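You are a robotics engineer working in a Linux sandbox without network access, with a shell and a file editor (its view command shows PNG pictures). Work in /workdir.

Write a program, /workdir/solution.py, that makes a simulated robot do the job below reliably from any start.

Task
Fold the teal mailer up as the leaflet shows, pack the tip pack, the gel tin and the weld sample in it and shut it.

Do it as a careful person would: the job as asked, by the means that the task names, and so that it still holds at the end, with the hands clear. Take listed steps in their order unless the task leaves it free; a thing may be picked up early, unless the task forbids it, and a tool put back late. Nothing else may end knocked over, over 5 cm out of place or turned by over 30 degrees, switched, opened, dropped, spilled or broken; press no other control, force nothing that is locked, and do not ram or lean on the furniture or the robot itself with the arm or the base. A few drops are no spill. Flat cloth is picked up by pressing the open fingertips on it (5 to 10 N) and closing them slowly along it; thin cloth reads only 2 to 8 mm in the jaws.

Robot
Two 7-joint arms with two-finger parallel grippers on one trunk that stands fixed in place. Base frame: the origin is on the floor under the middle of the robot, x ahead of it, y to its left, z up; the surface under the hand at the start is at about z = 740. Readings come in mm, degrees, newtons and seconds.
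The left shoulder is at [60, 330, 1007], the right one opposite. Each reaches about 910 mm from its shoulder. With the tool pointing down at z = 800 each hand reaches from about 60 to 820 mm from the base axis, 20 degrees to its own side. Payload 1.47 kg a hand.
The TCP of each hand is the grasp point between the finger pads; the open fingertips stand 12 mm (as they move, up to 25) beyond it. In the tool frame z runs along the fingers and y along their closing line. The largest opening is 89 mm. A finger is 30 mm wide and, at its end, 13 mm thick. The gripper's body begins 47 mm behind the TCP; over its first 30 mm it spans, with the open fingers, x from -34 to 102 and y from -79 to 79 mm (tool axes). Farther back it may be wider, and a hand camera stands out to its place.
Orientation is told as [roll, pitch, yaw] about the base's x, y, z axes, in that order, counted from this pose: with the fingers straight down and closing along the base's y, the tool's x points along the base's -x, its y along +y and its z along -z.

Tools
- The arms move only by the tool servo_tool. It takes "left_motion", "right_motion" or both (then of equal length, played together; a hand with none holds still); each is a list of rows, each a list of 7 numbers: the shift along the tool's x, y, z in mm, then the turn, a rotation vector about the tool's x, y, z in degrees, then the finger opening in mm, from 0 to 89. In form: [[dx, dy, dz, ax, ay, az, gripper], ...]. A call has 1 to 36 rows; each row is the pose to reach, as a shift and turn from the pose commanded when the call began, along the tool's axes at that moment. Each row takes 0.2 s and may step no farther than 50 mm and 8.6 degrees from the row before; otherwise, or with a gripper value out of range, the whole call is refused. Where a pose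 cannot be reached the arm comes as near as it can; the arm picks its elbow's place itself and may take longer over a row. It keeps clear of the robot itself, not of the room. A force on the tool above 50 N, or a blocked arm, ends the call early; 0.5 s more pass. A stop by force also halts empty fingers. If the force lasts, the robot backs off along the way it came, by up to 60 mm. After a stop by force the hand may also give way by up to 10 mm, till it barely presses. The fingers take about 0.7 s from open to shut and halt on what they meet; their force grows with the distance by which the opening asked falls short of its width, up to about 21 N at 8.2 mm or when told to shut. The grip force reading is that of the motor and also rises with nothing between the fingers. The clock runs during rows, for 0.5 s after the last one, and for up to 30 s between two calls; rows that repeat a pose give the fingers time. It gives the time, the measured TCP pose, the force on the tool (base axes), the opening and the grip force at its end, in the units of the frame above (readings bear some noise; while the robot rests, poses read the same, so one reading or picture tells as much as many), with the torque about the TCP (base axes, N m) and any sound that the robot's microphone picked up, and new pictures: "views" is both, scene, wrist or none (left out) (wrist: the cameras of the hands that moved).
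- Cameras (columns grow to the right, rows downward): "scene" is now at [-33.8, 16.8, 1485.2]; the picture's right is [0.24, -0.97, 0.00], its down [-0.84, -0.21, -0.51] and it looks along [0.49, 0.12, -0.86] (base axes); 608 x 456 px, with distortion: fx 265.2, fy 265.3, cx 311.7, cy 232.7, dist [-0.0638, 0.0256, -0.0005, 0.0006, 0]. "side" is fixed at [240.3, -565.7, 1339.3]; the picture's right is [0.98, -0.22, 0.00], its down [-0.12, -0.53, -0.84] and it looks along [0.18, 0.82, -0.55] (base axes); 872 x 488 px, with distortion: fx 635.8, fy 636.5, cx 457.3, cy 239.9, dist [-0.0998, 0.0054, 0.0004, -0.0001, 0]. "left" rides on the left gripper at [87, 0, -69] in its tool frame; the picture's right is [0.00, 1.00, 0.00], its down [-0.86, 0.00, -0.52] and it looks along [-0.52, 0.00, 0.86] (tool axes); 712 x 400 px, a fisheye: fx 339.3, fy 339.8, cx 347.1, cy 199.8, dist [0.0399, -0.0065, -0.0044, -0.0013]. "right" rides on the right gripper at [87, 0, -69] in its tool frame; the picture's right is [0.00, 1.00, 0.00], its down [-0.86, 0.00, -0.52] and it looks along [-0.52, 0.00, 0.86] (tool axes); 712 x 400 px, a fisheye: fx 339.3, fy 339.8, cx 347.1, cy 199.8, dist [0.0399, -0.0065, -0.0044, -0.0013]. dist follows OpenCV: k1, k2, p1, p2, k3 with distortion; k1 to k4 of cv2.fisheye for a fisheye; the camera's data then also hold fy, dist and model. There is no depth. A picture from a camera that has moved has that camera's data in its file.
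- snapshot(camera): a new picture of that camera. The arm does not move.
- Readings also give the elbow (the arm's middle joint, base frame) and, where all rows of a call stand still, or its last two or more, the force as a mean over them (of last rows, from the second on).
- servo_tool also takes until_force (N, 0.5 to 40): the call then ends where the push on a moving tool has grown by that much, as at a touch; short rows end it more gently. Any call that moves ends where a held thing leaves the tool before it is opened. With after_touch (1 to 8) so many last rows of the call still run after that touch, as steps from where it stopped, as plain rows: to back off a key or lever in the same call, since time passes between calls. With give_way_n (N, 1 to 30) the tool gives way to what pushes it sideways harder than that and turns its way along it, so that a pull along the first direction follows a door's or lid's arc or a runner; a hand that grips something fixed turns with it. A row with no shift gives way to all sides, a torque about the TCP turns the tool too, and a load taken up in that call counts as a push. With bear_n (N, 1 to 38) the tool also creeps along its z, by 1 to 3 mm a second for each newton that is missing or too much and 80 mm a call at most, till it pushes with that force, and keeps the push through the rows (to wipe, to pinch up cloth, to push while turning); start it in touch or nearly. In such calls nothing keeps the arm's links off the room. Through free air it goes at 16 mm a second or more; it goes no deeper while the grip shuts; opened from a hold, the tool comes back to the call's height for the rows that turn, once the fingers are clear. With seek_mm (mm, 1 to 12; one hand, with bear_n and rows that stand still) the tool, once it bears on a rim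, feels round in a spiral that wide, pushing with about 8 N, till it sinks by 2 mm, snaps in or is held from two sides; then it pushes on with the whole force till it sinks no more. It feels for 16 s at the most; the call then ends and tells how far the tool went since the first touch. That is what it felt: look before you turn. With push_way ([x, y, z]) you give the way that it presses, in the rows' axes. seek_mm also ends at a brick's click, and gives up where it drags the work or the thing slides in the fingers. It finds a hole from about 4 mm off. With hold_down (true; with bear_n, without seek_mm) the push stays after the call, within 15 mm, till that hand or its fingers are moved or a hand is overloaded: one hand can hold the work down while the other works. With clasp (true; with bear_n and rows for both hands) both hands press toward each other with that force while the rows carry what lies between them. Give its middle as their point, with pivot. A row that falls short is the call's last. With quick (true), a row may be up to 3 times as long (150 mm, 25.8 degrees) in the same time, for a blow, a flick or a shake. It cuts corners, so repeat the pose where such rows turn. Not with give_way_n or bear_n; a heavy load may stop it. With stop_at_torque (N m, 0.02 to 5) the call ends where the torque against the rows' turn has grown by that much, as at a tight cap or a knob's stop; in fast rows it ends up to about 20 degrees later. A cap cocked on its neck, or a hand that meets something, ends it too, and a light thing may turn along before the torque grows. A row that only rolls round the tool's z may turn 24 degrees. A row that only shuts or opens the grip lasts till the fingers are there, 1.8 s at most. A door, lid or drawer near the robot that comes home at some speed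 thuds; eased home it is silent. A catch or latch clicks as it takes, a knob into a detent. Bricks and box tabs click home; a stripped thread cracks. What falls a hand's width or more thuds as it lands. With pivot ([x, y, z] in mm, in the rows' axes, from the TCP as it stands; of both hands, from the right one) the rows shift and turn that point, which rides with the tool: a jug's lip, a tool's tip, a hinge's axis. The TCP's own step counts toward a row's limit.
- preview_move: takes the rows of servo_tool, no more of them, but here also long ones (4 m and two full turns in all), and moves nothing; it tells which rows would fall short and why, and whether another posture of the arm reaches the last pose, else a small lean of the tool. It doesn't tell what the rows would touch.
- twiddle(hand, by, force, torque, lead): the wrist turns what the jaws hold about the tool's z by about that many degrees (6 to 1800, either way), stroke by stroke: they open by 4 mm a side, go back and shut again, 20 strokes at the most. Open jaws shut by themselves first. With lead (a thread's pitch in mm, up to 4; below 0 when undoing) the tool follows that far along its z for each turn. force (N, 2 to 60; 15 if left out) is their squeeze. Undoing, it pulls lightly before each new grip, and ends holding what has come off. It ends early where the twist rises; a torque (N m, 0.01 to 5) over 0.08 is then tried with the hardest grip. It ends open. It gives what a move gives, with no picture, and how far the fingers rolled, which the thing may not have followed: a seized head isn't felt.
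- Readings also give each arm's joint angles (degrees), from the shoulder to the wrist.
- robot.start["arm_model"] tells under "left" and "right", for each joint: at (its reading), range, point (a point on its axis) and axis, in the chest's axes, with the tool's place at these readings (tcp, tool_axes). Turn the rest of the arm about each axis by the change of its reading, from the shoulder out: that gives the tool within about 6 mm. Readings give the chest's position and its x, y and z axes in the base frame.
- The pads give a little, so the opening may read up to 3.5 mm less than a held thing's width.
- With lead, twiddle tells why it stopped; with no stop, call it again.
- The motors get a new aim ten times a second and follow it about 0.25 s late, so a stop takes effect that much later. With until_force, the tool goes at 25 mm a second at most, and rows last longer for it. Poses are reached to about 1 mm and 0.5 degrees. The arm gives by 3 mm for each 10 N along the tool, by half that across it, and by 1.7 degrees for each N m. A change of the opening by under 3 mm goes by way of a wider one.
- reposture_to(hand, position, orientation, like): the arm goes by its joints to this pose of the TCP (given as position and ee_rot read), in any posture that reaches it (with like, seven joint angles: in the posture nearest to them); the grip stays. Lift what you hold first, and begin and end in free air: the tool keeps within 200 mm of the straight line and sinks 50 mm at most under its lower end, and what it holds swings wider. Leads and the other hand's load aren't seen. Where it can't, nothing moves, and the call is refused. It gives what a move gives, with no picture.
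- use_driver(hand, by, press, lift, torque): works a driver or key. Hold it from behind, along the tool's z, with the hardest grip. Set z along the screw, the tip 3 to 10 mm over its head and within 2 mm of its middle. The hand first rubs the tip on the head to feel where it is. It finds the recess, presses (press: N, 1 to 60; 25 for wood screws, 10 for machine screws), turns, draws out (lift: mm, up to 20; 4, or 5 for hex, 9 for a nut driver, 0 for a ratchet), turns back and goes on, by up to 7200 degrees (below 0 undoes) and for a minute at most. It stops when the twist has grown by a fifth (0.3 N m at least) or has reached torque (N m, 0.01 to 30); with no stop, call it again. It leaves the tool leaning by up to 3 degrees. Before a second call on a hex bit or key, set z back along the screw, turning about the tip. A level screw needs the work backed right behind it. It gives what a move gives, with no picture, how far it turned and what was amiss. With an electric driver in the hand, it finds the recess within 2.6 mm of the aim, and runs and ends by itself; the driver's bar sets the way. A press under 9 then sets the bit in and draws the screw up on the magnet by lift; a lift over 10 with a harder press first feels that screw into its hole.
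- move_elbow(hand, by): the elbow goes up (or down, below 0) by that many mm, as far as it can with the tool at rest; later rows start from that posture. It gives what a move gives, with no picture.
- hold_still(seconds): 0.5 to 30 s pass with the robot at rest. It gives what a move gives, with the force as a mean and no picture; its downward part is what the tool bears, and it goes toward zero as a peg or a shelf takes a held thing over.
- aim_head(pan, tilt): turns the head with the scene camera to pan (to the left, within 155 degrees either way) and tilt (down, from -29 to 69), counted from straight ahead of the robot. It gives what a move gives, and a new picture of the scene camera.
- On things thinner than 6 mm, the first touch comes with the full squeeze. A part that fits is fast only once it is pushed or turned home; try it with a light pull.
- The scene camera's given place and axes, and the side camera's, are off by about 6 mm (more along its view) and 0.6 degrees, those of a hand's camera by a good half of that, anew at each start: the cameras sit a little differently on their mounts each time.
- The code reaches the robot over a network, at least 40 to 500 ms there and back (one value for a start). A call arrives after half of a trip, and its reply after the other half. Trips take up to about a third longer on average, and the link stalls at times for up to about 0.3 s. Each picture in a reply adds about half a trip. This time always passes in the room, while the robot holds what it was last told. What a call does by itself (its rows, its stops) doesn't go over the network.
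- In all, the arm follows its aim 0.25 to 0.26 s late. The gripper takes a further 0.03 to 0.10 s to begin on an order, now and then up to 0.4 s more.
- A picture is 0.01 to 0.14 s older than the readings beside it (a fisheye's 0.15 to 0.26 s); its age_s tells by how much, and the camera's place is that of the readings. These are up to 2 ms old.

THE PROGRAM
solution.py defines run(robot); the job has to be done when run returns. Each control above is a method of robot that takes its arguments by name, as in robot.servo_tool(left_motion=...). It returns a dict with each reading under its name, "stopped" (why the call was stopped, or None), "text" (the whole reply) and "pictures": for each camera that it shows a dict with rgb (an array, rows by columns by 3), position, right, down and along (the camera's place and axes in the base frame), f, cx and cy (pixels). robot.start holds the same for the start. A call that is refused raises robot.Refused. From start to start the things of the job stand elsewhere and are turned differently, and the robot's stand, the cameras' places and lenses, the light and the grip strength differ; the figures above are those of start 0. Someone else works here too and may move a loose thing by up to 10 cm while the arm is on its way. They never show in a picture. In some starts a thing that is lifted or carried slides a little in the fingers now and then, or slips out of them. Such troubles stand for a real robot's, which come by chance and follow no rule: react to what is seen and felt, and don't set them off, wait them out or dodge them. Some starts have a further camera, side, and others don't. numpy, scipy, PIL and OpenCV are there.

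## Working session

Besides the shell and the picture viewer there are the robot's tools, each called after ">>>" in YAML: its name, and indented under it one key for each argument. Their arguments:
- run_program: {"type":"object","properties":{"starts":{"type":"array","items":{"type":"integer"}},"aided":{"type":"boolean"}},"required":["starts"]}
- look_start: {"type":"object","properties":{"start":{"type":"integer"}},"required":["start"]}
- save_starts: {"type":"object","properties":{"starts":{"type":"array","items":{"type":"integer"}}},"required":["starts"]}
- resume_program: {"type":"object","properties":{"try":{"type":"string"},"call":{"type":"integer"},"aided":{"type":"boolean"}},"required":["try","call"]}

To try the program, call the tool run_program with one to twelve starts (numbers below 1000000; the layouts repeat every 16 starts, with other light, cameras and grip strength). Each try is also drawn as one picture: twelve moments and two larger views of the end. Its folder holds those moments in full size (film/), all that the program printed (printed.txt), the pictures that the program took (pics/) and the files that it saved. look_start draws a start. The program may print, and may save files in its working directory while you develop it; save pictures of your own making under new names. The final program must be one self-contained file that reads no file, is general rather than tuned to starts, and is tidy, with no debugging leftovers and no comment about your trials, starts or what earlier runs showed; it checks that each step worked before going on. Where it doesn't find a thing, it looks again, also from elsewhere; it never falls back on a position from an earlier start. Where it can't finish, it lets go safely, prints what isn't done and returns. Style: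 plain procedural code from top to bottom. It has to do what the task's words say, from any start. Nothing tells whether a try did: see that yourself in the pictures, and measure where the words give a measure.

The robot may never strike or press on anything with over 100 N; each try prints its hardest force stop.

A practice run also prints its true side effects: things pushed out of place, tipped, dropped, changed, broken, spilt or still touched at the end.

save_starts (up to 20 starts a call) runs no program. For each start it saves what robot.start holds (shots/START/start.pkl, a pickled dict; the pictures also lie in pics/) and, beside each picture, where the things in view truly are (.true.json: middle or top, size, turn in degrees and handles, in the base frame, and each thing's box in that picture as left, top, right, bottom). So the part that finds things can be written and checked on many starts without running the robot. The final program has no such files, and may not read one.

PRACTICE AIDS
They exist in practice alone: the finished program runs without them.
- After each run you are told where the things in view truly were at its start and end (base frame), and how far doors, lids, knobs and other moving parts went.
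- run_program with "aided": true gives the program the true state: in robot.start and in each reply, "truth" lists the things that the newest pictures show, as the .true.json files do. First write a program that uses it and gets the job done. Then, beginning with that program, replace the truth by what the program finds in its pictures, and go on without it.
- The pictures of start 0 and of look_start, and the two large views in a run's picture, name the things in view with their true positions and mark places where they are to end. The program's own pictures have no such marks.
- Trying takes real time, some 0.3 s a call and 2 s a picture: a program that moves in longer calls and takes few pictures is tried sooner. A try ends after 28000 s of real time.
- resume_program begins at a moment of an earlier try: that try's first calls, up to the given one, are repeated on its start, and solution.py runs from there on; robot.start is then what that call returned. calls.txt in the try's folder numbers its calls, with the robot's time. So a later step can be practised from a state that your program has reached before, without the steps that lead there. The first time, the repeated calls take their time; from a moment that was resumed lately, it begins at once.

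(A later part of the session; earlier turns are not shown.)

```bash
cd /workdir && cat src/e_fold.py
```

```text
# ---------------------------------------------------------------- holding the mailer

def outward(hand):
    return np.array([SIDE[hand], 0., 0.])


def facing(hand):
    """A camera side toward the front that the hand's wrist can take."""
    return (-0.36, -1, 0) if hand == 'left' else FRONT


def stands(fold, least, most=180):
    require(least <= now['mailer'][fold] <= most, f"the {fold} stands at {now['mailer'][fold]:.0f} degrees")


def press_on(hand, u, v, axes, opening=0., force=22.):
    """Hold the card down with the fingertips."""
    low = min((axes @ [x, y, 0])[2] for x in (-13, 13) for y in (-opening / 2 - 6, opening / 2 + 6))
    touch = tips_at((u, v, CARD - low), axes, opening)
    move(hand, shifted(touch, 70 * UP))
    require(not move(hand, shifted(touch, 6 * UP), step=5, until_force=6), 'something is under the holding hand')
    move(hand, shifted(touch, -3 * UP), step=3)
    bear(hand, force, 3)
    now['mailer']['base'] = 0


def flap_holder(hand, u=132):
    """Where and how the hand holds its own side flap down."""
    return u * SIDE[hand], -19, leaning(18 * SIDE[hand], 9, (SIDE[hand], 0.5, 0)), 40


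def base_holder(hand, v=-13):
    """Where and how the hand holds the base down between the walls, clear of the ears."""
    return 43 * SIDE[hand], v, leaning(10 * SIDE[hand], 0, facing(hand)), 0


def hover_to_hold(hand, u, v, axes, opening, height=150, **options):
    hover(hand, tips_at((u, v, height), axes, opening), **options)


def lift_off(hand, height=150):
    opening = now[hand].opening + 8 * (now[hand].opening > 0)
    move(hand, now[hand]._replace(opening=opening), shifted(now[hand], height * UP, opening))


def wall_pinch(hand, lean, height, opening):
    return tips_at((89.7 * SIDE[hand], -29, height), leaning(0, lean, FRONT), opening)


def pinch_wall(hand, lean):
    """Hold the box by its finished side wall."""
    move(hand, wall_pinch(hand, lean, 85, 30))
    met = move(hand, wall_pinch(hand, lean, 35, 30), step=5, until_force=6)
    require(not met or now[hand].tcp[2] < wall_pinch(hand, lean, 45, 30).tcp[2], 'a finger met the side wall')
    move(hand, wall_pinch(hand, lean, 35, 15), wall_pinch(hand, lean, 35, 0))
    grip(hand, 0)
    require(6 < gap(hand) < 15, f'the {hand} wall is not in the fingers')
    bear(hand, 5)


def leave_wall(hand):
    grip(hand, 15, 30, 30)
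    nudge(hand, 45 * UP, (100 * SIDE[hand], -20, 100))


def catch_edge(hand, edge, away, axes, opening, force):
    """Set the outer finger on the bench beside a free edge and press its pad on that edge.

    Returns the place that the pad is commanded to.
    """
    move(hand, pad_at(edge + 8 * away + 50 * UP, axes, opening, away))
    require(not move(hand, pad_at(edge + 8 * away + 4 * UP, axes, opening, away), step=5, until_force=6),
            'something lies beside the edge')
    settle(hand)
    nudge(hand, -4 * UP, step=2)
    bear(hand, 3, 1.2)
    for count, inward in enumerate((4, 4, 3, 2, 2, 2, 2, 2, 2)):
        nudge(hand, -inward * away - np.clip(1 - force_on(hand)[2] / 4, -0.3, 1) * UP, step=2)
        if count and force_on(hand) @ away > force:
            return to_box(now[hand].tcp - pad_at((0, 0, 0), axes, opening, away).tcp + to_base((0, 0, 0)))
    raise Failed('the edge is not to be felt')


# ---------------------------------------------------------------- front wall, back wall and ears

def set_crease(hand):
    """Keep a wall pressed far over for a while, which lessens its spring-back."""
    for _ in range(2):
        bear(hand, 14, 1.5)
        wait(3)


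def raise_front():
    """Tip the base up about the back crease to get hold of the front wall, then lay it down at the work place."""
    camera, back_hinge = (-1, 0, 0), np.array([45, 51.5, 0])
    axes, holder = leaning(0, -6, camera), (45, 80, leaning(-30, 15, -FRONT), 0)
    hover('right', pad_at((45, -118, 130), axes, 50, FRONT))
    hover_to_hold('left', *holder, elbow=35)
    look()
    if now['mailer']['front wall'] > 35:
        return
    press_on('left', *holder, 20)
    if now['mailer']['back wall'] < 7:
        pad = catch_edge('right', back_hinge + 161 * FRONT, FRONT, axes, 50, 7)
        radius = (pad - back_hinge) @ FRONT
        move('right', *(pad_at(polar(pad - radius * FRONT, FRONT, angle, radius), axes, 50, FRONT)
                        for angle in range(2, 51, 2)))
        nudge('right', (0, -30, 10))

    axes, back_hinge = leaning(0, 0, camera), back_hinge + [0, 1.5, 0]
    move('right', *(pad_at((45, -119, z), axes, 89, FRONT) for z in (120, 18)))
    move('right', *(pad_at(polar(back_hinge, FRONT, angle, 158) - 22 * UP, axes, 89, FRONT)
                    for angle in range(15, 55, 3)))
    crease = polar(back_hinge, FRONT, 48, 103)
    move('right', tips_at(crease + [0, -1, 12], axes, 60),
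         *(tips_at(crease + 6 * UP, axes, opening) for opening in (20, 0, 0, 0)), step=8)
    require(1.2 < gap('right') < 12, 'the front wall is not in the fingers')
    nudge('left', 120 * UP, (-80, 0, 160))
    now['mailer'].update({'front wall': 44, 'back wall': 19}, **now['work place'])
    move('right', *(tips_at((45, -66, z), leaning(0, 0, camera)) for z in (25, 5)), step=8, spin=2)
    grip('right', 15, 50, 50)
    nudge('right', (0, -10, 70), (0, -20, 130))
    look('base', 'front wall', 'back wall')
    stands('front wall', 30)


def fold_front():
    """Push the front wall far past upright, so that it springs back to upright."""
    hinge, holder = (60, -51.5, CARD / 2), (-54, 33, leaning(0, 20, -FRONT), 40)

    def push(angle):
        axes = leaning(0, np.interp(angle, [60, 120], [0, -10]), (-1, 0, 0))
        return tips_at(face(hinge, FRONT, angle, 46) + np.interp(angle, [40, 90], [18, 9]) * FRONT, axes)

    hover_to_hold('left', *holder, elbow=35)
    hover('right', shifted(push(45), (0, -15, 95)))
    look('base', 'front wall', 'back wall')
    press_on('left', *holder)
    look('front wall')
    first = now['mailer']['front wall'] - 3
    move('right', *(shifted(push(first), (0, -18, z)) for z in (50, -4)))
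    move('right', *(push(angle) for angle in np.linspace(first, 156, 12)))
    set_crease('right')
    move('right', *(push(angle) for angle in range(150, 59, -10)))
    nudge('right', (0, -15, 100))
    lift_off('left')
    now['mailer'].update({'front wall': 86, 'left front ear': -16, 'right front ear': -16})
    look('base', 'front wall', 'back wall')
    stands('front wall', 74)


def fold_back():
    """Raise the lid with the back wall, then slide down and push the wall far past upright."""
    hinge, flat = (30, 51.5, CARD / 2), -FRONT

    def push(place, angle):
        axes = leaning(-10, np.interp(angle, [30, 90], [0, 25]), (-1, 0, 0))
        return tips_at(np.maximum(place + 9 * flat, [-np.inf, -np.inf, 4]), axes)

    def under_edge(angle):
        below = 25 * np.sin(np.radians(angle)) + max(0, 60 - angle) / 4
        return push(polar(hinge, flat, angle, 205) - below * UP, angle)

    def on_face(*places):
        return [push(face(hinge, flat, angle, radius), angle + 30 * (radius < 100)) for angle, radius in places]

    hover_to_hold('right', *flap_holder('right', 183))
    hover('left', raised(shifted(under_edge(20), 20 * flat), 280))
    look('base', 'back wall')
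    press_on('right', *flap_holder('right', 183))
    look('back wall', 'lid')
    first = min(now['mailer']['back wall'], 60)
    move('left', raised(shifted(under_edge(first), 20 * flat), 200), shifted(under_edge(first), 20 * flat))
    move('left', *(under_edge(angle) for angle in np.linspace(first, 65, 10)))
    move('left', *on_face(*((angle, np.interp(angle, [70, 100], [178, 160])) for angle in range(70, 131, 5))))
    move('left', *on_face((120, 160), (110, 160), (105, 160)))
    move('left', *on_face((103, 85)), step=20)
    move('left', *on_face(*((angle, 85) for angle in range(105, 141, 5)), (141, 70), (143, 55), (148, 50), (150, 50)))
    set_crease('left')
    move('left', *on_face((140, 50), (130, 50), *((angle, 55) for angle in range(120, 79, -10)), (70, 65)))
    nudge('left', (0, 40, 200))
    lift_off('right')
    now['mailer'].update({'back wall': 86, 'left back ear': -7, 'right back ear': -7})
    look('back wall', 'lid')
    stands('back wall', 74)


def push_ear(hand, end, first, last, height, axes_at):
    """Sweep an ear inward about its upright crease. `end` is -1 at the front and 1 at the back."""
    s = SIDE[hand]

    def push(angle):
        cos, sin = np.cos(np.radians(angle)), np.sin(np.radians(angle))
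        radius = np.interp(angle, [40, 85, 95, 125], [42, 31, 31, 40])
        point = (s * (90 + radius * cos), end * (52.5 - radius * sin), height)
        return push_at(point, axes_at(angle), (-s * sin, -end * cos, 0))

    travel(hand, shifted(push(first), (20 * s, 0, 30)), 100)
    move(hand, *(push(angle) for angle in np.linspace(first, last, int(last - first) // 10 + 1)))
    wait(2)
    move(hand, *(push(angle) for angle in np.linspace(last, min(last, 95), 6)))
    nudge(hand, (25 * s, 0, 0), (60 * s, -10, 60), (60 * s, -10, 100))


def fold_ears(hand):
    """Turn both ears of the hand's side inward. The other hand comes down well before the lid and holds the base."""
    s, other = SIDE[hand], OTHER[hand]
    back, front = f'{hand} back ear', f'{hand} front ear'
    under_wing, behind = leaning(38 * s, 0, outward(hand)), leaning(25 * s, -21, facing(hand))
    hover_to_hold(other, *base_holder(other, -35), 170)
    hover(hand, tips_at((165 * s, 70, 100), under_wing))
    look(back, front)
    nudge(other, -85 * UP)
    press_on(other, *base_holder(other))
    if now['mailer'][back] < 25:
        push_ear(hand, 1, -30, 80, 22, lambda angle: under_wing)
        now['mailer'][back] = 42
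    hover(hand, tips_at((170 * s, 0, 120), behind), elbow=35 if hand == 'right' else 0)
    look(back)
    if now['mailer'][back] < 76:
        push_ear(hand, 1, min(now['mailer'][back] - 25, 30), 148, 18, lambda angle: behind)
    if now['mailer'][front] < 76:
        push_ear(hand, -1, min(now['mailer'][front] - 22, 30), 148, 16,
                 lambda angle: leaning(s * np.interp(angle, [20, 90], [30, 15]), 0, facing(hand)))
    lift_off(other, 170)
    now['mailer'].update({back: 85, front: 85})
    look(back, front, 'front wall', 'back wall')
    stands(back, 68)
    stands(front, 70)


def square_walls():
    """Push the front and back walls upright again, so that the ears lie low for the side walls."""
    front, back = leaning(-15, 0, facing('left')), leaning(-10, 0, facing('left'))
    hover_to_hold('right', *flap_holder('right', 183))
    hover('left', push_at((-60, -75, 130), front, -FRONT))
    look()
    press_on('right', *flap_holder('right', 183))
    move('left', push_at((-60, -75, 90), front, -FRONT), push_at((-60, -72, 42), front, -FRONT))
    move('left', push_at((-60, -47, 42), front, -FRONT), step=8)
    wait(2)
    move('left', push_at((-60, -70, 42), front, -FRONT), step=8)
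    behind = on_panel('lid', 0, 260)[1] + 30
    move('left', shifted(now['left'], 100 * UP),
         *(push_at((-40, v, z), back, FRONT) for v, z in ((-60, 250), (behind, 250), (behind, 195))))
    move('left', push_at((-40, 33, 195), back, FRONT), step=15)
    wait(2)
    move('left', push_at((-40, 95, 195), back, FRONT), step=15)
    move('left', push_at((-40, 95, 260), back, FRONT), push_at((-170, 0, 260), back, FRONT))
    lift_off('right')
    look('front wall', 'back wall', 'lid')
    stands('front wall', 76)
    stands('back wall', 78)


# ---------------------------------------------------------------- side walls

def outer_pad(hand, u, z, lean, opening):
    return pad_at((u * SIDE[hand], -10, z), leaning(lean * SIDE[hand], 0, FRONT), opening, outward(hand))


def inner_pad(hand, u, z, lean, opening):
    return pad_at((u * SIDE[hand], -10, z), leaning(lean * SIDE[hand], 0, FRONT), opening, -outward(hand))


def raise_side(hand):
    """Curl the side flap's end off the bench, get hold of it and stand the outer wall up."""
    away = outward(hand)

    def on_arc(hinge, angle, radius):
        u, _, z = polar(hinge, (1, 0, 0), angle, radius)
        return u, z

    pad = catch_edge(hand, 215 * away + [0, -10, 0], away, leaning(6 * SIDE[hand], 0, FRONT), 40, 4.5)
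    hinge, radius = (153.2, 0, pad[2]), abs(pad[0]) - 153.2
    move(hand, *(outer_pad(hand, *on_arc(hinge, angle, radius), 6 + angle / 6, 40) for angle in range(3, 67, 3)))
    wait(2)
    move(hand, *(outer_pad(hand, *on_arc(hinge, angle, radius + slack), lean, 40)
                 for angle, slack, lean in ((62, 8, 17), (45, 14, 18), (25, 14, 20))),
         outer_pad(hand, 222, 8, 20, 40), step=10)
    move(hand, *(outer_pad(hand, u, z, 20, 40)
                 for u, z in ((203, 8), (192, 20), (182, 31), (172, 37), (166, 39))), step=8)
    move(hand, *(outer_pad(hand, 166, 39, 20, opening) for opening in (30, 20, 10, 0, 0, 0)))
    require(1.2 < gap(hand) < 7, f'the {hand} flap is not in the fingers')

    def holding(angle):
        lean = np.interp(angle, [10, 90], [20, 5])
        return outer_pad(hand, *on_arc(polar((94.6, 0, CARD / 2), (1, 0, 0), angle, 58), 90 - lean, 33), lean, 0)

    move(hand, *(holding(angle) for angle in range(10, 96, 5)))
    wait(2)
    move(hand, *(holding(angle) for angle in range(90, 54, -5)))
    grip(hand, 16, 16)
    nudge(hand, 13 * away + 50 * UP, 55 * away + 50 * UP)
    now['mailer'].update({f'{hand} outer wall': 54, f'{hand} wall top': 13, f'{hand} inner wall': 3})


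def bend_over(hand):
    """Push the side flap upright, tip its end over the ears and press the wall's top flat."""
    move(hand, *(inner_pad(hand, *place) for place in (
        (190, 125, 15, 10), (185, 76, 15, 10), (150, 74, 20, 30), (125, 78, 20, 40), (101, 80, 20, 50))), step=15)
    move(hand, *(inner_pad(hand, u, z, 20, 55) for u, z in ((91, 73), (86, 67), (84, 62))), step=3)
    bear(hand, 17)
    move(hand, *(inner_pad(hand, u, z, 20, 55) for u, z in ((82, 61), (70, 61), (55, 61))), step=4)


def lock_side(hand):
    """Pinch the inner wall against the outer one and stroke it down into its slot."""
    axes = leaning(0, 0, FRONT)
    move(hand, *(outer_pad(hand, *place) for place in (
        (97, 45, 20, 47), (97, 39, 12, 43), (98, 35, 3, 38), (100, 30, -7, 31))), step=5, spin=3)
    move(hand, *(outer_pad(hand, 98, 29, -8, opening) for opening in (25, 19, 13, 7, 7)))
    move(hand, *[tips_at((90 * SIDE[hand], -10, 30), axes, 4)] * 2, spin=3)
    require(6 < gap(hand) < 16, f'the {hand} wall is not doubled in the fingers')
    height = measured(hand).tcp[2]
    for _ in range(10):
        if not now['clicks'] and force_on(hand)[2] < 32 and measured(hand).tcp[2] > height - 15:
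            nudge(hand, -3 * UP, step=2)
    move(hand, *[measured(hand)._replace(opening=25)] * 2)
    move(hand, tips_at((90 * SIDE[hand], -10, 75), axes, 25))
    now['mailer'].update({f'{hand} outer wall': 90, f'{hand} wall top': 80, f'{hand} inner wall': 100})


def press_top(hand):
    """Press on the doubled wall, harder and harder till its tab clicks home."""
    move(hand, *[outer_pad(hand, 90, 75, 6, 0)] * 3)
    require(gap(hand) < 4 or now['clicks'], f'the {hand} wall has sprung open')
    move(hand, outer_pad(hand, 90, 63, 6, 0), step=5)
    bear(hand, 12)
    for force in (19, 26, 32):
        if not now['clicks']:
            bear(hand, force)
    move(hand, outer_pad(hand, 90, 90, 6, 0), outer_pad(hand, 130, 140, 6, 60))


def fold_side(hand):
    """Fold one side wall. The other hand holds its own flap, or its wall once that is done."""
    other, outer, inner = OTHER[hand], f'{hand} outer wall', f'{hand} inner wall'
    if other in now['locked']:
        hover(other, wall_pinch(other, 0, 130, 30))
    else:
        hover_to_hold(other, *flap_holder(other))
    hover(hand, outer_pad(hand, 210, 140, 6, 40))
    look()
    if other in now['locked']:
        pinch_wall(other, 0)
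    else:
        press_on(other, *flap_holder(other))
    look()
    if now['mailer'][outer] < 28:
        raise_side(hand)
        look(outer)
        stands(outer, 28)
    if now['mailer'][inner] < 45:
        bend_over(hand)
        lock_side(hand)
    elif now['mailer'][outer] < 80:
        move(hand, *(outer_pad(hand, u, z, 20, 60) for u, z in ((150, 110), (150, 32), (125, 38), (105, 45))), step=15)
        lock_side(hand)
    press_top(hand)
    if other in now['locked']:
        leave_wall(other)
    else:
        lift_off(other)
    look(outer)
    stands(outer, 75)
    require(now['clicks'], f'the tab of the {hand} wall did not click')
    now['locked'].add(hand)
```

```bash
cd /workdir && cat src/f_pack.py src/g_run.py; cat dev/p.py dev/air.py dev/slip.py dev/bend.py; cat vv.py lg2
```

```text
# ---------------------------------------------------------------- packing

# An item's face is what shows from above. `held` is its width in the fingers, `place` its u in the box.
Item = namedtuple('Item', 'length width face_height colour held grasp_height place')
ITEMS = {'tip pack': Item(70, 40, 17, 'white', 40, 3, -44),
         'gel tin': Item(45, 45, 18, 'orange', 47, 3, 43),
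         'weld sample': Item(60, 36, 6, 'grey', 4, 7, -2)}
FLOOR_U = np.arange(-76, 77, 2)


def match_item(item, view, allowed):
    """The best score of the item's face, with bare bench around it, among the allowed cells; and its x, y and yaw."""
    warmth, brightness, redness = colours(view, item.face_height)
    teal = from_above(view, 'teal', item.face_height) > 0.6
    grey = np.clip((0.62 - warmth) / 0.15, 0, 1) * (brightness > 0.2) * ~teal
    white = grey * ((brightness > 0.95) | (warmth < -0.5))
    orange = np.clip(2 * redness - 1.8, 0, 1) * np.clip(2 * warmth - 3.4, 0, 1)
    face_map = np.float32({'orange': orange, 'grey': grey, 'white': white}[item.colour])
    bare = np.float32((warmth > 0.62) & (warmth < 1.5) | teal & cells_near(to_base((0, 0, 0)), 200))
    offsets = CELL * np.stack(np.meshgrid(np.arange(-19, 20), np.arange(-19, 20), [0]), -1)[:, :, 0]
    best = (0, None)
    for yaw in np.arange(0., 180, 3 if item.length > item.width else 180):
        along, across, _ = np.moveaxis(abs(offsets @ turn(UP, yaw)), -1, 0)
        outside = np.maximum(along - item.length / 2, across - item.width / 2)
        if item.length == item.width:
            outside = np.hypot(along, across) - item.width / 2
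        inside, ring = np.float32(np.clip([0.5 - outside / CELL, 2 - abs(outside - 11) / CELL], 0, 1))
        filled, clear = cv2.filter2D(face_map, -1, inside / inside.sum()), cv2.filter2D(bare, -1, ring / ring.sum())
        score = allowed * filled * clear ** 2
        if score.max() > best[0]:
            best = (score.max(), np.r_[CELLS.reshape(-1, 3)[score.argmax(), :2], yaw])
    return best


def cells_near(place, distance):
    return np.linalg.norm(CELLS[..., :2] - place[:2], axis=-1) < distance


def spot_item(name, camera, near=None):
    """The item's x, y and yaw if the camera shows it outside the box. Near its last place a fainter match will do."""
    region, least = (cells_near(shoulder('right'), 800), 0.45) if near is None else (cells_near(near, 45), 0.15)
    score, found = match_item(ITEMS[name], take_views(camera)[0], region & ~cells_near(to_base((0, 0, 0)), 90))
    return found if score > least else None


def find_item(name):
    """Look for the item from the head and the parked hands, then from places over the bench."""
    for camera, place in (('scene', None), ('right', None), ('left', None),
                          ('right', (360, -60)), ('right', (520, -60)), ('right', (450, -300))):
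        if place:
            hover(camera, Pose(np.array([*place, now['bench'] + 260]), upright(0), 89))
        found = spot_item(name, camera)
        if found is not None:
            return found
    raise Failed(f'the {name} is not to be seen')


def grasp_pose(name, found, heading, height):
    """The right hand over the item, closing across its width. It leans back if the item lies far out."""
    item, middle = ITEMS[name], np.array([*found[:2], now['bench']])
    if item.length > item.width:
        heading += wrap(2 * (found[2] - heading)) / 2
    reach, opening = middle - shoulder('right'), max(item.held + 26, 66)
    axes = turn(np.cross(reach, UP), np.clip((np.hypot(*reach[:2]) - 665) / 4.3, 0, 15)) @ upright(heading)
    tips = middle + UP * (item.grasp_height + height + abs(axes[2, 0]) * 13 + abs(axes[2, 1]) * opening / 2)
    return Pose(tips - tip_reach(item.held) * axes[:, 2], axes, opening)


def room_for(name, found, heading):
    """How far the hand's body keeps from the standing lid at the grasp. The fingers need less room from the walls."""
    pose = grasp_pose(name, found, heading, 0)
    body = [(x, y) for x in range(-35, 106, 20) for y in range(-80, 81, 20) if np.hypot(x, y) < 81 or abs(y) < 30]
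    u, v, _ = np.transpose([to_box(pose.tcp + pose.axes @ [x, y, -70]) for x, y in body])
    fingers = np.array([to_box(pose.tcp + pose.axes @ [x, y, 0])[:2] for x in (-15, 15) for y in (-50, 50)])
    from_lid, from_walls = np.hypot(np.maximum(abs(u) - 132, 0), v - 60), np.max(abs(fingers) - [96, 55], 1)
    return min(25, from_lid.min(), from_walls.min() + 13)


def choose_heading(name, found):
    """The camera's side for the grasp: what suits the wrist, unless the box is in the way."""
    arm = bearing([*found[:2], 0] - shoulder('right'))
    headings_tried = [arm + angle for angle in (70, 110, 25, -20, -65, -110)]
    return max(headings_tried, key=lambda heading: room_for(name, found, heading))


def is_cramped(name, found):
    return room_for(name, found, choose_heading(name, found)) < 15


def slide_clear(name, found):
    """Press the shut fingertips on an item that lies too near the box, and slide it to the right."""
    u, v, _ = to_box([*found[:2], now['bench']])
    way = 20
    while is_cramped(name, found + box_axes() @ [way, 0, 0]):
        way += 10
    side = 1 if v > 57 else -1
    axes = leaning(35, 15 * side, (0, side, 0))
    above = tips_at((u + 3, v, 35), axes)
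    hover('right', above._replace(tcp=above.tcp - 110 * axes[:, 2]))
    move('right', above, step=15)
    require(nudge('right', -35 * UP, step=3, until_force=4), f'the {name} is not to be felt')
    bear('right', 6)
    nudge('right', (way + 25, 0, 0), step=5)
    nudge('right', 20 * UP, (60, 0, 100))
    park('right')


def holds(name):
    require(max(2, ITEMS[name].held - 7) < gap('right') < ITEMS[name].held + 3, f'the {name} is not in the fingers')


def pick(name):
    """Come down on the item in steps and look at each one, since someone may move it."""
    found = find_item(name)
    if is_cramped(name, found):
        slide_clear(name, found)
        found = find_item(name)
        require(not is_cramped(name, found), f'the {name} lies too near the box')
    heading = choose_heading(name, found)
    hover('right', grasp_pose(name, found, heading, 110), 230)
    for height in (70, 30, 25):
        before, found = found, spot_item(name, 'right', found)
        require(found is not None and np.hypot(*(found - before)[:2]) < 25, f'the {name} has moved')
        heading = headings('right', now['right'])[1]
        move('right', grasp_pose(name, found, heading, height))
    require(not move('right', grasp_pose(name, found, heading, 0), step=5, until_force=6), f'a finger met the {name}')
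    grip('right', 0, 0)
    holds(name)
    now['picked at'] = now['right']
    nudge('right', 85 * UP, step=20)
    holds(name)


def lay_in(name):
    """Lay the held item on a free part of the base.

    The hand goes round the lid's wing, comes in from the right and leans away from the nearer side wall.
    """
    item = ITEMS[name]
    place = min(range(-44, 44),
                key=lambda u: now['covered'][abs(FLOOR_U - u) < item.width / 2 + 3].sum() + 8 * abs(u - item.place))
    lean = np.interp(place, [-44, -2, 43], [12, 4, -12])

    def over_place(height, opening=0):
        axes = leaning(np.interp(height, [20, 45], [lean, 6]), -4, FRONT)
        u = place + min(height, 20) * np.tan(np.radians(lean))
        return tips_at((u, -1, CARD + item.grasp_height + height), axes, item.held)._replace(opening=opening)

    nudge('right', (max(0, 250 - to_box(now['right'].tcp)[0]), 0, 0))
    travel('right', tips_at((250, -10, 90), leaning(0, 0, FRONT)))
    holds(name)
    locate(take_views(*HANDS))
    travel('right', tips_at((200, -10, 90), leaning(0, 0, FRONT)))
    move('right', over_place(85))
    look()
    holds(name)
    lowest = 2 + 0.4 * abs(lean)
    move('right', *(over_place(height) for height in (45, 20, lowest)), step=5, spin=3, until_force=5)
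    holds(name)
    height = to_box(now['right'].tcp)[2] - to_box(over_place(lowest).tcp)[2] + lowest
    require(height < 30, f'the {name} does not go into the box')
    grip('right', item.held + 7, item.held + 7)
    del now['picked at']
    move('right', *(over_place(max(z, height), item.held + 7) for z in (20, 45, 100)), step=15)


def has_arrived(name):
    """Look into the box: whether more of the base is covered now, by about the item's size."""
    axes = leaning(10, -10, FRONT)
    travel('right', tips_at((0, -20, 130), axes, 89))
    view = take_views('right')[0]
    locate([view])
    floor = np.array([[to_base((u, v, 10)) for u in FLOOR_U] for v in range(-24, 43, 2)])
    wall = np.array([[to_base((u, 50, z)) for u in range(-60, 61, 4)] for z in range(25, 50, 4)])
    floor_hue, wall_hue = (sample(view['hue'], project(view, points)) for points in (floor, wall))
    covered = 4 * np.sum(floor_hue < 0.55 * np.median(wall_hue), 0)
    move('right', tips_at((250, -20, 130), axes, 89))
    arrived = np.sum(covered - now['covered']) > 0.35 * ITEMS[name].length * ITEMS[name].width
    if arrived:
        now['covered'] = covered
    return arrived


def pack(name):
    if name in now['tried']:
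        hover('right', tips_at((250, -20, 130), leaning(10, -10, FRONT), 89))
        if has_arrived(name):
            return
        park('right')
    pick(name)
    now['tried'].add(name)
    lay_in(name)
    require(has_arrived(name), f'the {name} is not in the box')


# ---------------------------------------------------------------- shutting

def fold_wing(hand):
    """Sweep a wing of the standing lid round to the front and pinch it against the lid."""
    s, other, wing = SIDE[hand], OTHER[hand], f'{hand} lid wing'
    axes = leaning(45 * s, 0, outward(hand))

    def pad(u, v, opening=58):
        """The front pad at v from the lid."""
        return pad_at((s * u, on_panel('lid', 0, 158)[1] + 1 + v, 108), axes, opening, FRONT, -15)

    def push(angle):
        cos, sin = np.cos(np.radians(angle)), np.sin(np.radians(angle))
        radius, thickness = np.interp(angle, [60, 100], [42, 40]), np.interp(angle, [0, 45, 89, 91], [13, 7, 7, 0])
        return pad(82 + radius * cos + 1.4 * sin, thickness - radius * sin + 1.4 * cos)

    hover(other, shifted(wall_pinch(other, -12, 130, 30), 70 * outward(other) + 15 * FRONT))
    hover(hand, shifted(pad(142, 24), 40 * UP), 220)
    look('back wall', 'lid', wing)
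    pinch_wall(other, -12)
    look('back wall', 'lid')
    move(hand, pad(140, 22), pad(124, 20))
    move(hand, *(push(angle) for angle in range(10, 121, 10)))
    move(hand, pad(54, -30, 45), pad(52, -22, 28), pad(52, -14, 16), pad(52, -12, 14), pad(52, -12, 14))
    wait(2)
    move(hand, pad(52, -22, 30), pad(56, -34, 50), pad(70, -44, 62), pad(95, -44, 62),
         shifted(pad(145, -44, 62), 40 * UP), step=20)
    leave_wall(other)
    now['mailer'][wing] = 94
    look(wing, 'back wall', 'lid')
    stands(wing, 80)


LID_HINGE = np.array([0, 53.5, 59.3])


def on_lid(u, slope, short=0.):
    """A point of the lid, `short` from the tuck flap's crease, with the lid open by `slope`."""
    return polar(LID_HINGE, FRONT, slope, 99.6 - short) + [u, 0, 0]


def back_stop(v, height=30):
    """The left hand's open fingers as a stop behind the back wall, their front at v."""
    axes = leaning(-28, 35, -FRONT)
    front = min((box_axes().T @ axes @ [x, y, 0])[1] for x in (-15, 15) for y in (-48, 48))
    return tips_at((-15, v - front, height), axes, 89)


def crease_tuck():
    """Take the tuck flap at its corner and bend it to the front."""
    slope = lid_slope() - 2

    def holding(bend, opening=0, back=0):
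        axes = turn(box_axes()[:, 0], 90 - slope + bend) @ leaning(45, 0, (-1, 0, 0))
        pose = tips_at(polar(on_lid(42, slope), FRONT, slope - bend, 29), axes, opening)
        return pose._replace(tcp=pose.tcp - back * axes[:, 2])

    first = now['mailer']['tuck flap']
    hover('right', holding(first, 40, 80))
    move('right', holding(first, 40), step=15)
    move('right', *(holding(first, opening) for opening in (15, 0, 0, 0)))
    require(1.2 < gap('right') < 7, 'the tuck flap is not in the fingers')
    move('right', *(holding(bend) for bend in np.linspace(first, 90, 19)))
    wait(2)
    move('right', *(holding(bend) for bend in (80, 70, 60, 52)),
         holding(52, 15), holding(52, 30), holding(52, 30), holding(52, 30, 80))
    now['mailer']['tuck flap'] = 50


def rolled(roll):
    return turn(box_axes()[:, 0], roll) @ leaning(15, 0, (-1, 0, 0))


def astride(slope, bend, roll, radius):
    """The front finger on the tuck flap, at this radius, and the rear one on the lid, so that both angles are held."""
    front = polar(polar(on_lid(15, slope), FRONT, slope - bend, radius), FRONT, slope - bend + 90, CARD / 2)
    return pad_at(front, rolled(roll), 32, FRONT, -15)


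def rear_finger(slope, short, roll, opening):
    return pad_at(polar(on_lid(15, slope, short), FRONT, slope + 90, CARD / 2), rolled(roll), opening, -FRONT, -15)


def lid_slope():
    return 180 - now['mailer']['back wall'] - now['mailer']['lid']


def bend_tuck_in():
    """Bring the lid to half open with its tuck flap bent well in, whether it stands or has sunk."""
    def stages():
        slope = lid_slope()
        if slope > 72:
            return ((89, 55, -5, 31), (86, 70, -5, 30), (83, 82, -5, 30), (80, 92, -8, 30),
                    (74, 100, -10, 29), (66, 106, -7, 28), (57, 112, -2, 27))
        return (slope, 55, 15, 30), (slope, 70, 20, 30), (44, 85, 20, 29), (45, 100, 15, 27)

    hover('right', shifted(astride(*stages()[0]), 70 * UP))
    move('left', back_stop(50), step=3)
    look('back wall', 'lid', 'tuck flap')
    # The back wall now lies against the left hand, which tells its place better than the pictures.
    x, y, _ = to_base(FRONT * (box_axes().T @ (back_stop(54).tcp - measured('left').tcp))[1])
    now['mailer'].update(x=x, y=y)
    stands('tuck flap', 30)
    move('right', shifted(astride(*stages()[0]), 15 * UP), step=15)
    move('right', *(astride(*stage) for stage in stages()), step=6)


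def steer_tuck_down():
    """Lower the lid till the tuck flap is behind the front wall. If it meets the wall, it is bent farther."""
    move('right', astride(46, 117, 5, 25), step=6)
    give = (0, (now['right'].tcp - measured('right').tcp) @ box_axes()[:, 1], 0)
    for bend in (121, 131):
        move('right', shifted(astride(36, bend, 12, 24), give), step=6)
        way = shifted(astride(26, bend, 18, 23), give), shifted(astride(18, bend - 5, 21, 22), give)
        if not move('right', *way, step=4, until_force=10):
            return
    raise Failed('the tuck flap meets the front wall')


def shut_lid():
    """Crease the tuck flap, steer it in behind the front wall and press the lid down."""
    behind = tips_at((-75, 125, 140), leaning(-28, 10, -FRONT), 89)
    hover('right', tips_at((170, -20, 200), leaning(25, 0, FRONT), 89))
    hover('left', behind, 260, 45)
    look('back wall', 'lid', 'tuck flap')
    move('left', back_stop(95, 90), back_stop(70))
< truncated lines 322-339 >
...ressed_to < 65 else (50, 45)
    now['mailer'].update({'back wall': 90, 'lid': lid, 'tuck flap': tuck})
    wait(3)
    look('lid')
    stands('lid', 78)
    require(pressed_to < 66, 'the lid does not go down')


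# ---------------------------------------------------------------- the job

def let_go():
    """Put back what is carried, open the fingers a little and draw low hands back along their fingers."""
    place = now.pop('picked at', None)
    if place and gap('right') > 2:
        with suppress(Failed):
            travel('right', shifted(place, 25 * UP), 240)
            move('right', place, step=5, until_force=4)
    for hand in HANDS:
        now[hand] = measured(hand)
        if now[hand].tcp[2] < now['bench'] + 280:
            with suppress(Failed):
                grip(hand, *[min(89, gap(hand) + 12)] * 2)
                move(hand, now[hand]._replace(tcp=now[hand].tcp - 60 * now[hand].axes[:, 2]), step=15)


def achieve(aim, step, *arguments):
    """Do a step from the parked hands. If it fails, let go, see how things stand and try again."""
    now['clicks'] = 0
    for attempt in range(4):
        try:
            park(*HANDS)
            if attempt and step is not survey:
                look_afresh()
            return step(*arguments)
        except (Failed, now['robot'].Refused) as trouble:
            print(f'Trouble with {aim}: {trouble}.')
            let_go()
    raise Failed(aim)


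def run(robot):
    now.update(robot=robot, reply=robot.start, mailer=dict.fromkeys(POSE, 0.), bench=740.,
               clicks=0, locked=set(), tried=set(), covered=np.zeros(len(FLOOR_U)))
    for hand in HANDS:
        now[hand] = Pose(None, None, min(89., gap(hand)))
        now[hand] = measured(hand)
    try:
        achieve('finding the blank', survey)
        achieve('bringing the blank to hand', place_blank)
        achieve('raising the front wall', raise_front)
        achieve('folding the front wall', fold_front)
        achieve('folding the back wall', fold_back)
        achieve('turning the right ears in', fold_ears, 'right')
        achieve('turning the left ears in', fold_ears, 'left')
        achieve('squaring the walls', square_walls)
        achieve('folding the left wall', fold_side, 'left')
        achieve('folding the right wall', fold_side, 'right')
        for name in ITEMS:
            achieve(f'packing the {name}', pack, name)
        achieve("folding the lid's right wing", fold_wing, 'right')
        achieve("folding the lid's left wing", fold_wing, 'left')
        achieve('shutting the lid', shut_lid)
        print('The mailer is folded, packed and shut.')
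    except Failed as aim:
        print(f'Not done: {aim}, and whatever comes after it.')
    with suppress(Failed):
        park(*HANDS)



# ======== development patch
import pickle, sys, time, builtins
np.set_printoptions(precision=1, suppress=True, linewidth=220)
_LOG = open('log.txt', 'w', buffering=1)
def _say(*a): _LOG.write(' '.join(str(x) for x in a) + '\n')
def print(*a): _say('PRINT', *a); builtins.print(*a)
_D = {'truth': {}, 'seen': {}, 'n': 0, 't0': time.time()}
def _truth(reply):
    for t in reply.get('truth') or []: _D['truth'][t['name']] = t
def _true_state():
    T = _D['truth']
    if 'teal mailer' not in T: return None
    m = T['teal mailer']; k = 51.5 * (1 - np.cos(np.radians(m['tilt'])))
    return {n: T.get('teal mailer ' + n, {}).get('now', 0.) for n in PANELS} | dict(x=m['centre'][0] + np.sin(np.radians(m['yaw'])) * k, y=m['centre'][1] - np.cos(np.radians(m['yaw'])) * k, yaw=m['yaw'], base=m['tilt'])
def _changes():
    s = _true_state() or {}; out = []
    for k, v in s.items():
        if abs(v - _D['seen'].get(k, 0)) > 1.2: _D['seen'][k] = v; out.append('%s:%d' % (k, round(v)))
    return ', '.join(out)
_note = note
def note(reply): _truth(reply); return _note(reply)
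def _caller():
    f = sys._getframe(2); names = []
    while f and f.f_code.co_name != 'run':
        if f.f_code.co_name not in ('move', 'play', 'wrapped', '<lambda>', 'nudge', 'grip', '_play', 'both', 'repeat'): names.append(f.f_code.co_name)
        f = f.f_back
    return '<'.join(names[:2])
_play = play
def play(ways, *a, **k):
    try: return _play(ways, *a, **k)
    finally:
        r = now['reply']; extra = ' | '.join(l for l in r['text'].split('\n') if not l.startswith(('clock', 'left_', 'right_', 'chest', 'head')) and 'joints allow' not in l and l.strip())
        for h in ways:
            p = measured(h); q = np.round(r[h + '_joint angles']).astype(int); tip = p.tcp + p.axes[:, 2] * tip_reach(p.opening)
            lim = np.array(now['robot'].start['arm_model'][h]['range']); near = min((q - lim[:, 0]).min(), (lim[:, 1] - q).min()) < 6
            _say('%.0f' % r['clock'], _caller(), h[0], np.round(to_box(tip)).astype(int), 'F', np.round(force_on(h)).astype(int), 'g', gap(h), *(['gf%.0f' % r[h + '_grip_force']] if r[h + '_grip_force'] > 2 else []), 'e%.1f' % np.linalg.norm(p.tcp - now[h].tcp), _changes(), ('LIM %s' % q) if near else '', extra[:200])
_hover = hover
def hover(hand, *a, **k):
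    _hover(hand, *a, **k); _say('  posture', hand, np.round(now['reply'][hand + '_joint angles']).astype(int))
def take_views(*cameras):
    wait(.5); pics = {}
    for c in cameras:
        r = now['robot'].snapshot(camera=c); _truth(r); pics[c] = r['pictures'][c]
    _D['n'] += 1; name = 'v%04d_%s' % (now['reply']['clock'], _caller().replace('<', '-'))
    pickle.dump(dict(pics={c: dict(p, rgb=cv2.imencode('.png', p['rgb'])[1]) for c, p in pics.items()}, true=_true_state(), truth=_D['truth'], belief=dict(now['mailer']), mount=dict(now['mount']), bench=now['bench'],
                     hands={h: tuple(measured(h)) for h in HANDS}, args=_D.get('args')), open(name + '.pkl', 'wb'))
    return [view_of(c, p) for c, p in pics.items()]
def _error():
    t, m = _true_state(), now['mailer']
    return '' if t is None else 'err %s %s' % (np.array([m['x'] - t['x'], m['y'] - t['y'], wrap(m['yaw'] - t['yaw'])]), {n: round(m[n] - t[n]) for n in PANELS if abs(m[n] - t[n]) > 6})
def _checkpoint(name):
    wait(.5); keep = {k: tuple(v) if k in HANDS else v for k, v in now.items() if k not in ('robot', 'reply', 'views')}
    pickle.dump(dict(keep, clock=now['reply']['clock'], truth=_D['truth']), open('cp_%s.pkl' % name, 'wb')); _say('== checkpoint', name, now['reply']['clock'], 'real %.0f' % (time.time() - _D['t0']), _error())
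def _stage(f):
    def wrapped(*a):
        name = '_'.join([f.__name__] + [str(x).replace(' ', '') for x in a])
        if _D.get('done'): return
        if 'RESUME' in globals() and not _D.get('resumed'):
            if name == RESUME[0]:
                import base64; d = pickle.loads(base64.b64decode(min(RESUME[1], key=lambda c: abs(c[0] - now['robot'].start['clock']))[1])); _D['truth'] = d.pop('truth'); now.update(d); _D['resumed'] = True
                for h in HANDS: now[h] = Pose(*now[h])
            return
        f(*a); _checkpoint(name)
        if name == globals().get('UNTIL'): _D['done'] = True
    return wrapped
_achieve = achieve
def achieve(aim, step, *a):
    def f(*a): _achieve(aim, step, *a)
    f.__name__ = step.__name__; _stage(f)(*a)
_choose = choose_work_place
def choose_work_place():
    g = _choose(); _say('GOAL', {k: round(float(v)) for k, v in g.items()}); return g

_locate = locate
def locate(views, folds=(), *a):
    t0 = time.time()
    try: _locate(views, folds, *a)
    finally: _say('  look', _caller(), _error(), 'mis %.2f' % mismatch(views, now['mailer']), {f: round(now['mailer'][f]) for f in folds[:4]}, '%.0fs' % (time.time() - t0))
_look = look
def look(*folds): _D['args'] = folds; _look(*folds)
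_spot = spot_item
def spot_item(name, *a):
    p = _spot(name, *a); t = _D['truth'].get(name); _say('  item', name, a[0], p, t and (t['centre'], t['yaw'], t['tilt']), 'score %.2f' % _D['score']); return p
_match = match_item
def match_item(*a):
    r = _match(*a); _D['score'] = r[0]; return r

class _Spy:
    def __init__(s, r): s.r = r
    def __getattr__(s, n): return getattr(s.r, n)
    def reposture_to(s, **k):
        try: return s.r.reposture_to(**k)
        except s.r.Refused as e: print('   REFUSED', k['hand'], str(e)[:300]); raise
def run(robot):
    now.update(robot=_Spy(robot), reply=robot.start, mailer=dict.fromkeys(POSE, 0.), bench=740., clicks=0, locked=set(), tried=set())
    for hand in HANDS:
        now[hand] = Pose(None, None, min(89., gap(hand))); now[hand] = measured(hand)
    J = lambda h: np.round(now['reply'][h + '_joint angles']).astype(int).tolist()
    k = int(abs(robot.start['left_position'][0] * 10)) % 1000
    print('key', k)
    holder = (45, 80, leaning(-30, 15, -FRONT), 0)
    for x, y, yaw in ((428, 261, -103), (435, 266, -101), (440, 245, -104), (425, 275, -100)):
        now['mailer'].update(x=x, y=y, yaw=yaw)
        holder = (45, 80, leaning(-30, 15, -FRONT), 0); axes = leaning(0, -6, (-1, 0, 0))
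        for order in ('rl', 'lr'):
            park(*HANDS)
            for h in order:
                if h == 'r': hover('right', pad_at((45, -118, 130), axes, 50, FRONT))
                else: hover_to_hold('left', *holder, elbow=35)
            print(x, y, order, J('right'), J('left'))
    now['mailer'].update(x=385, y=240, yaw=-107); now['bench'] = 790
    park(*HANDS); s = -1; hand = 'left'
    hover('right', tips_at((54, -10, 3), leaning(12, 0, FRONT)), 200)
    behind = leaning(25 * s, -21, facing(hand))
    hover(hand, tips_at((170 * s, 0, 120), behind), elbow=0)
    for u, lean in ((54, 12), (47, 10), (42, 10), (40, 6), (34, 6), (28, 4)):
        move('right', tips_at((u, -10, 3), leaning(lean, 0, FRONT)))
        for name, pose in (('back', tips_at((-65, 16, 18), behind)), ('front', tips_at((-66, -17, 16), leaning(-15, 0, facing(hand))))):
            try: move(hand, shifted(pose, (-40, 0, 0)), pose, step=10)
            except Failed as e: print(e)
            print(u, lean, name, re.findall('would meet[^)]*', now['reply']['text']), force_on('right').round())
            move(hand, shifted(pose, (-60, 0, 0)))

import random
_lay_in = lay_in; _forced = set()
def lay_in(name):
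    if name in _forced: return _lay_in(name)
    _forced.add(name); item = ITEMS[name]
    rng = random.Random(str(now['robot'].start['pictures']['scene']['position']) + name)
    kind = rng.choice(['drop', 'near']); v = rng.choice([-45, -10, 25, 55, 90, 110])
    others = [to_box(np.array(_D['truth'][n]['centre'], float))[:2] for n in ITEMS if n != name and n in _D['truth']]
    if any(np.hypot(*(p - [u, v])) < 85 for p in others for u in (230, 180) if p[0] > 100): kind = 'drop'
    nudge('right', (max(0, 250 - to_box(now['right'].tcp)[0]), 0, 0))
    travel('right', tips_at((250, -10, 90), leaning(0, 0, FRONT)))
    holds(name); del now['picked at']
    if kind == 'drop':
        u = rng.choice([u for u in (125, 105, 85, 65, 45, 20, -5) if u > item.place])
        _say('FORCE drop', name, u)
        travel('right', tips_at((u, -4, 90), leaning(4, -2, FRONT)))
        grip('right', item.held + 15); wait(1); grip('right', 0)
    else:
        yaw = rng.uniform(-60, 60); ext = abs(np.cos(np.radians(yaw))) * item.width / 2 + abs(np.sin(np.radians(yaw))) * item.length / 2 if item.length > item.width else 23
        u = 97 + ext + rng.uniform(2, 12) if v < 100 else rng.uniform(60, 120)
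        _say('FORCE near', name, round(u), v, round(yaw))
        axes = turn(UP, yaw) @ leaning(0, 0, FRONT)
        travel('right', tips_at((230, v, 90), axes)); move('right', tips_at((230, v, item.grasp_height + 2), axes, item.held)._replace(opening=0), step=8, until_force=5)
        grip('right', item.held + 12); nudge('right', 80 * UP)
        side = 1 if v > 57 else -1; axes = leaning(35, 15 * side, (0, side, 0))
        hover('right', tips_at((230, v, 40), axes)); nudge('right', -40 * UP, step=3, until_force=4); bear('right', 6)
        nudge('right', (u - 230, 0, 0), step=5); nudge('right', 20 * UP, (90, 0, 100))
    raise Failed('forced')
_arrived = has_arrived
def has_arrived(name):
    r = _arrived(name); _say('ARRIVED', name, r, {n[:3]: (to_box(np.array(t['centre'], float)).round().astype(int).tolist(), round(wrap(t['yaw'] - now['mailer']['yaw'])), t['tilt']) for n, t in _D['truth'].items() if n in ITEMS}); return r

import random
_F = {}
def _plan():
    if not _F:
        rng = random.Random(str(now['robot'].start['left_position']) + str(now['robot'].start['pictures']['scene']['position']))
        _F.update(extra=rng.choice([0, 0, 5, 8, 11, 14]), refuse=rng.random() < .5, slip=rng.random() < .6); _say('PLAN', _F)
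    return _F
_reposture = reposture
def reposture(hand, pose, elbow):
    if _plan()['refuse'] and hand == 'left' and elbow == 35:
        _F['refuse'] = False; _say('FORCE refusal'); return False
    return _reposture(hand, pose, elbow)
_forced_lay_in = lay_in
def lay_in(name): return (_forced_lay_in if _plan()['slip'] else _lay_in)(name)
import pickle,glob,time,sys,os
exec(''.join(open(f).read() for f in sorted(glob.glob('/workdir/src/*.py'))))
np.set_printoptions(precision=1,suppress=True,linewidth=200)
def loadv(f,mount=None):
    d=pickle.load(open(f,'rb')); now['bench']=d['bench']; now['mount']=mount or d['mount']; now['mailer']=dict(d['belief'])
    for h in HANDS: now[h]=Pose(*d['hands'][h])
    d['views']=[view_of(c,dict(p,rgb=cv2.imdecode(p['rgb'],1))) for c,p in d['pics'].items()]; return d
def rundir(r,s): return glob.glob('/workdir/runs/%03d_start%d'%(r,s))[0]
def cp(r,s,name): return pickle.load(open(rundir(r,s)+'/cp_%s.pkl'%name,'rb'))
def draw(view,state,k=1.):
    im=cv2.resize(view['rgb'][:,:,::-1],None,fx=k,fy=k,interpolation=cv2.INTER_CUBIC); fr=panel_frames(state); pl,px,_=seen_edges(view,folded_edges(fr)); vis=in_sight(view,fr,pl); hit=np.zeros(len(px)); hit[nearest_edges(view,fr,3)[0]]=1; px=px[vis]; hit=hit[vis]
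    for p,h in zip(px,hit):
        if abs(p).max()<900: cv2.circle(im,tuple(int(x) for x in (p+.5)*k),1,(0,255,255) if h>.3 else (255,0,255),-1)
    return im
def grid(ims,cols,out='/workdir/tmp/a.png'):
    ims=[cv2.cvtColor(i,cv2.COLOR_GRAY2BGR) if i.ndim==2 else i for i in ims]
    h=max(i.shape[0] for i in ims); w=max(i.shape[1] for i in ims); ims=[cv2.copyMakeBorder(i,0,h-i.shape[0],0,w-i.shape[1],0) for i in ims]
    while len(ims)%cols: ims.append(ims[0]*0)
    cv2.imwrite(out,np.vstack([np.hstack(ims[i:i+cols]) for i in range(0,len(ims),cols)]))
def label(im,t): im=np.ascontiguousarray(im); cv2.putText(im,str(t),(4,14),0,.45,(255,255,0),1); return im
def mapim(a): return np.ascontiguousarray(np.swapaxes(a,0,1)[::-1,::-1])
#!/bin/bash
# lg2 RUN START FROM [TO] : compact log of one try between checkpoints
d=$(ls -d /workdir/runs/$(printf %03d $1)_start$2); sed -n "/${3:-.}/,/${4:-zzzz}/p" $d/log.txt | grep -v "hover<hover\|travel<hover .*[0-9] *$\|settle<" | sed -e "s/'//g; s/right /R /g; s/left /L /g; s/ wall//g; s/front/fr/g; s/back/bk/g; s/<achieve//; s/: /:/g; s/  */ /g; s/\[ /[/g; s/the force on the tool//; s/; the commanded.*//" | cut -c1-${W:-170}
```

```bash
cd /workdir && grep -h "item gel\|PRINT" runs/072_start144/log.txt | cut -c1-170 | head -30; ls runs/072_start144/*spot_item* | head -30; for s in 150 154; do echo == $s; grep -h "item gel\|PRINT" runs/072_start$s/log.txt | cut -c1-170 | head -24; done
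```

```text
PRINT Trouble with packing the tip pack: stopped in row 1 (right hand): the force on the tool passed its limit at 50 N (the readings are from after the stop); the command
  item gel tin scene [528.   3.   0.] ([529.0, 3.0, 749.0], -124.0, 0) score 0.85
  item gel tin right [531.   3.   0.] ([529.0, 3.0, 749.0], -124.0, 0) score 0.89
  item gel tin right [528.   3.   0.] ([529.0, 3.0, 749.0], -124.0, 0) score 0.88
  item gel tin right None ([442.0, 7.0, 749.0], -120.0, 0) score 0.00
PRINT Trouble with packing the gel tin: the gel tin has moved.
  item gel tin scene [441.   6.   0.] ([442.0, 7.0, 749.0], -120.0, 0) score 0.87
  item gel tin right [441.   6.   0.] ([442.0, 7.0, 749.0], -120.0, 0) score 0.58
  item gel tin right [444.   6.   0.] ([442.0, 7.0, 749.0], -120.0, 0) score 0.36
  item gel tin right None ([442.0, 7.0, 749.0], -120.0, 0) score 0.07
PRINT Trouble with packing the gel tin: the gel tin has moved.
  item gel tin scene [441.   6.   0.] ([442.0, 7.0, 749.0], -120.0, 0) score 0.87
  item gel tin right [441.   6.   0.] ([442.0, 7.0, 749.0], -120.0, 0) score 0.58
  item gel tin right [444.   6.   0.] ([442.0, 7.0, 749.0], -120.0, 0) score 0.38
  item gel tin right None ([442.0, 7.0, 749.0], -120.0, 0) score 0.07
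PRINT Trouble with packing the gel tin: the gel tin has moved.
  item gel tin scene [441.   6.   0.] ([442.0, 7.0, 749.0], -120.0, 0) score 0.87
  item gel tin right [441.   6.   0.] ([442.0, 7.0, 749.0], -120.0, 0) score 0.57
  item gel tin right [444.   6.   0.] ([442.0, 7.0, 749.0], -120.0, 0) score 0.41
  item gel tin right None ([442.0, 7.0, 749.0], -120.0, 0) score 0.05
PRINT Trouble with packing the gel tin: the gel tin has moved.
PRINT Not done: packing the gel tin, and whatever comes after it.
runs/072_start144/v1034_spot_item-spot_item.pkl
runs/072_start144/v1047_spot_item-spot_item.pkl
runs/072_start144/v1052_spot_item-spot_item.pkl
runs/072_start144/v1057_spot_item-spot_item.pkl
runs/072_start144/v1152_spot_item-spot_item.pkl
runs/072_start144/v1164_spot_item-spot_item.pkl
runs/072_start144/v1167_spot_item-spot_item.pkl
runs/072_start144/v1170_spot_item-spot_item.pkl
runs/072_start144/v1203_spot_item-spot_item.pkl
runs/072_start144/v1212_spot_item-spot_item.pkl
runs/072_start144/v1215_spot_item-spot_item.pkl
runs/072_start144/v1219_spot_item-spot_item.pkl
runs/072_start144/v1245_spot_item-spot_item.pkl
runs/072_start144/v1254_spot_item-spot_item.pkl
runs/072_start144/v1257_spot_item-spot_item.pkl
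runs/072_start144/v1261_spot_item-spot_item.pkl
runs/072_start144/v1292_spot_item-spot_item.pkl
runs/072_start144/v1301_spot_item-spot_item.pkl
runs/072_start144/v1305_spot_item-spot_item.pkl
runs/072_start144/v1308_spot_item-spot_item.pkl
== 150
PRINT Trouble with packing the tip pack: forced.
PRINT Trouble with packing the tip pack: the right hand cannot reach its place.
PRINT Trouble with packing the tip pack: the right hand cannot reach its place.
  item gel tin scene [543.   9.   0.] ([546.0, 7.0, 749.0], -179.0, 0) score 0.87
  item gel tin right [546.   9.   0.] ([546.0, 7.0, 749.0], -179.0, 0) score 0.89
  item gel tin right [546.   9.   0.] ([546.0, 7.0, 749.0], -179.0, 0) score 0.88
  item gel tin right [546.   9.   0.] ([546.0, 7.0, 749.0], -179.0, 0) score 0.84
PRINT Trouble with packing the gel tin: forced.
  item gel tin scene [324. 156.   0.] ([324.0, 158.0, 749.0], -57.0, 0) score 0.63
  item gel tin right None ([324.0, 158.0, 749.0], -57.0, 0) score 0.00
PRINT Trouble with packing the gel tin: the gel tin has moved.
  item gel tin scene [324. 156.   0.] ([324.0, 158.0, 749.0], -57.0, 0) score 0.65
  item gel tin right None ([324.0, 158.0, 749.0], -57.0, 0) score 0.00
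PRINT Trouble with packing the gel tin: the gel tin has moved.
  item gel tin scene [324. 156.   0.] ([324.0, 158.0, 749.0], -57.0, 0) score 0.65
  item gel tin right None ([324.0, 158.0, 749.0], -57.0, 0) score 0.00
PRINT Trouble with packing the gel tin: the gel tin has moved.
PRINT Not done: packing the gel tin, and whatever comes after it.
== 154
PRINT Trouble with packing the tip pack: forced.
  item gel tin scene [ 426. -147.    0.] ([426.0, -144.0, 749.0], 2.0, 0) score 0.82
  item gel tin right [ 426. -144.    0.] ([426.0, -144.0, 749.0], 2.0, 0) score 0.87
  item gel tin right [ 426. -144.    0.] ([426.0, -144.0, 749.0], 2.0, 0) score 0.84
  item gel tin right [ 426. -141.    0.] ([426.0, -144.0, 749.0], 2.0, 0) score 0.84
PRINT Trouble with packing the gel tin: forced.
  item gel tin scene [255.  90.   0.] ([257.0, 93.0, 749.0], 3.0, 0) score 0.47
  item gel tin right None ([257.0, 93.0, 749.0], 3.0, 0) score 0.00
PRINT Trouble with packing the gel tin: the gel tin has moved.
  item gel tin scene [255.  90.   0.] ([257.0, 93.0, 749.0], 3.0, 0) score 0.48
  item gel tin right None ([257.0, 93.0, 749.0], 3.0, 0) score 0.00
PRINT Trouble with packing the gel tin: the gel tin has moved.
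  item gel tin scene [255.  90.   0.] ([257.0, 93.0, 749.0], 3.0, 0) score 0.48
  item gel tin right None ([257.0, 93.0, 749.0], 3.0, 0) score 0.00
PRINT Trouble with packing the gel tin: the gel tin has moved.
PRINT Not done: packing the gel tin, and whatever comes after it.
```

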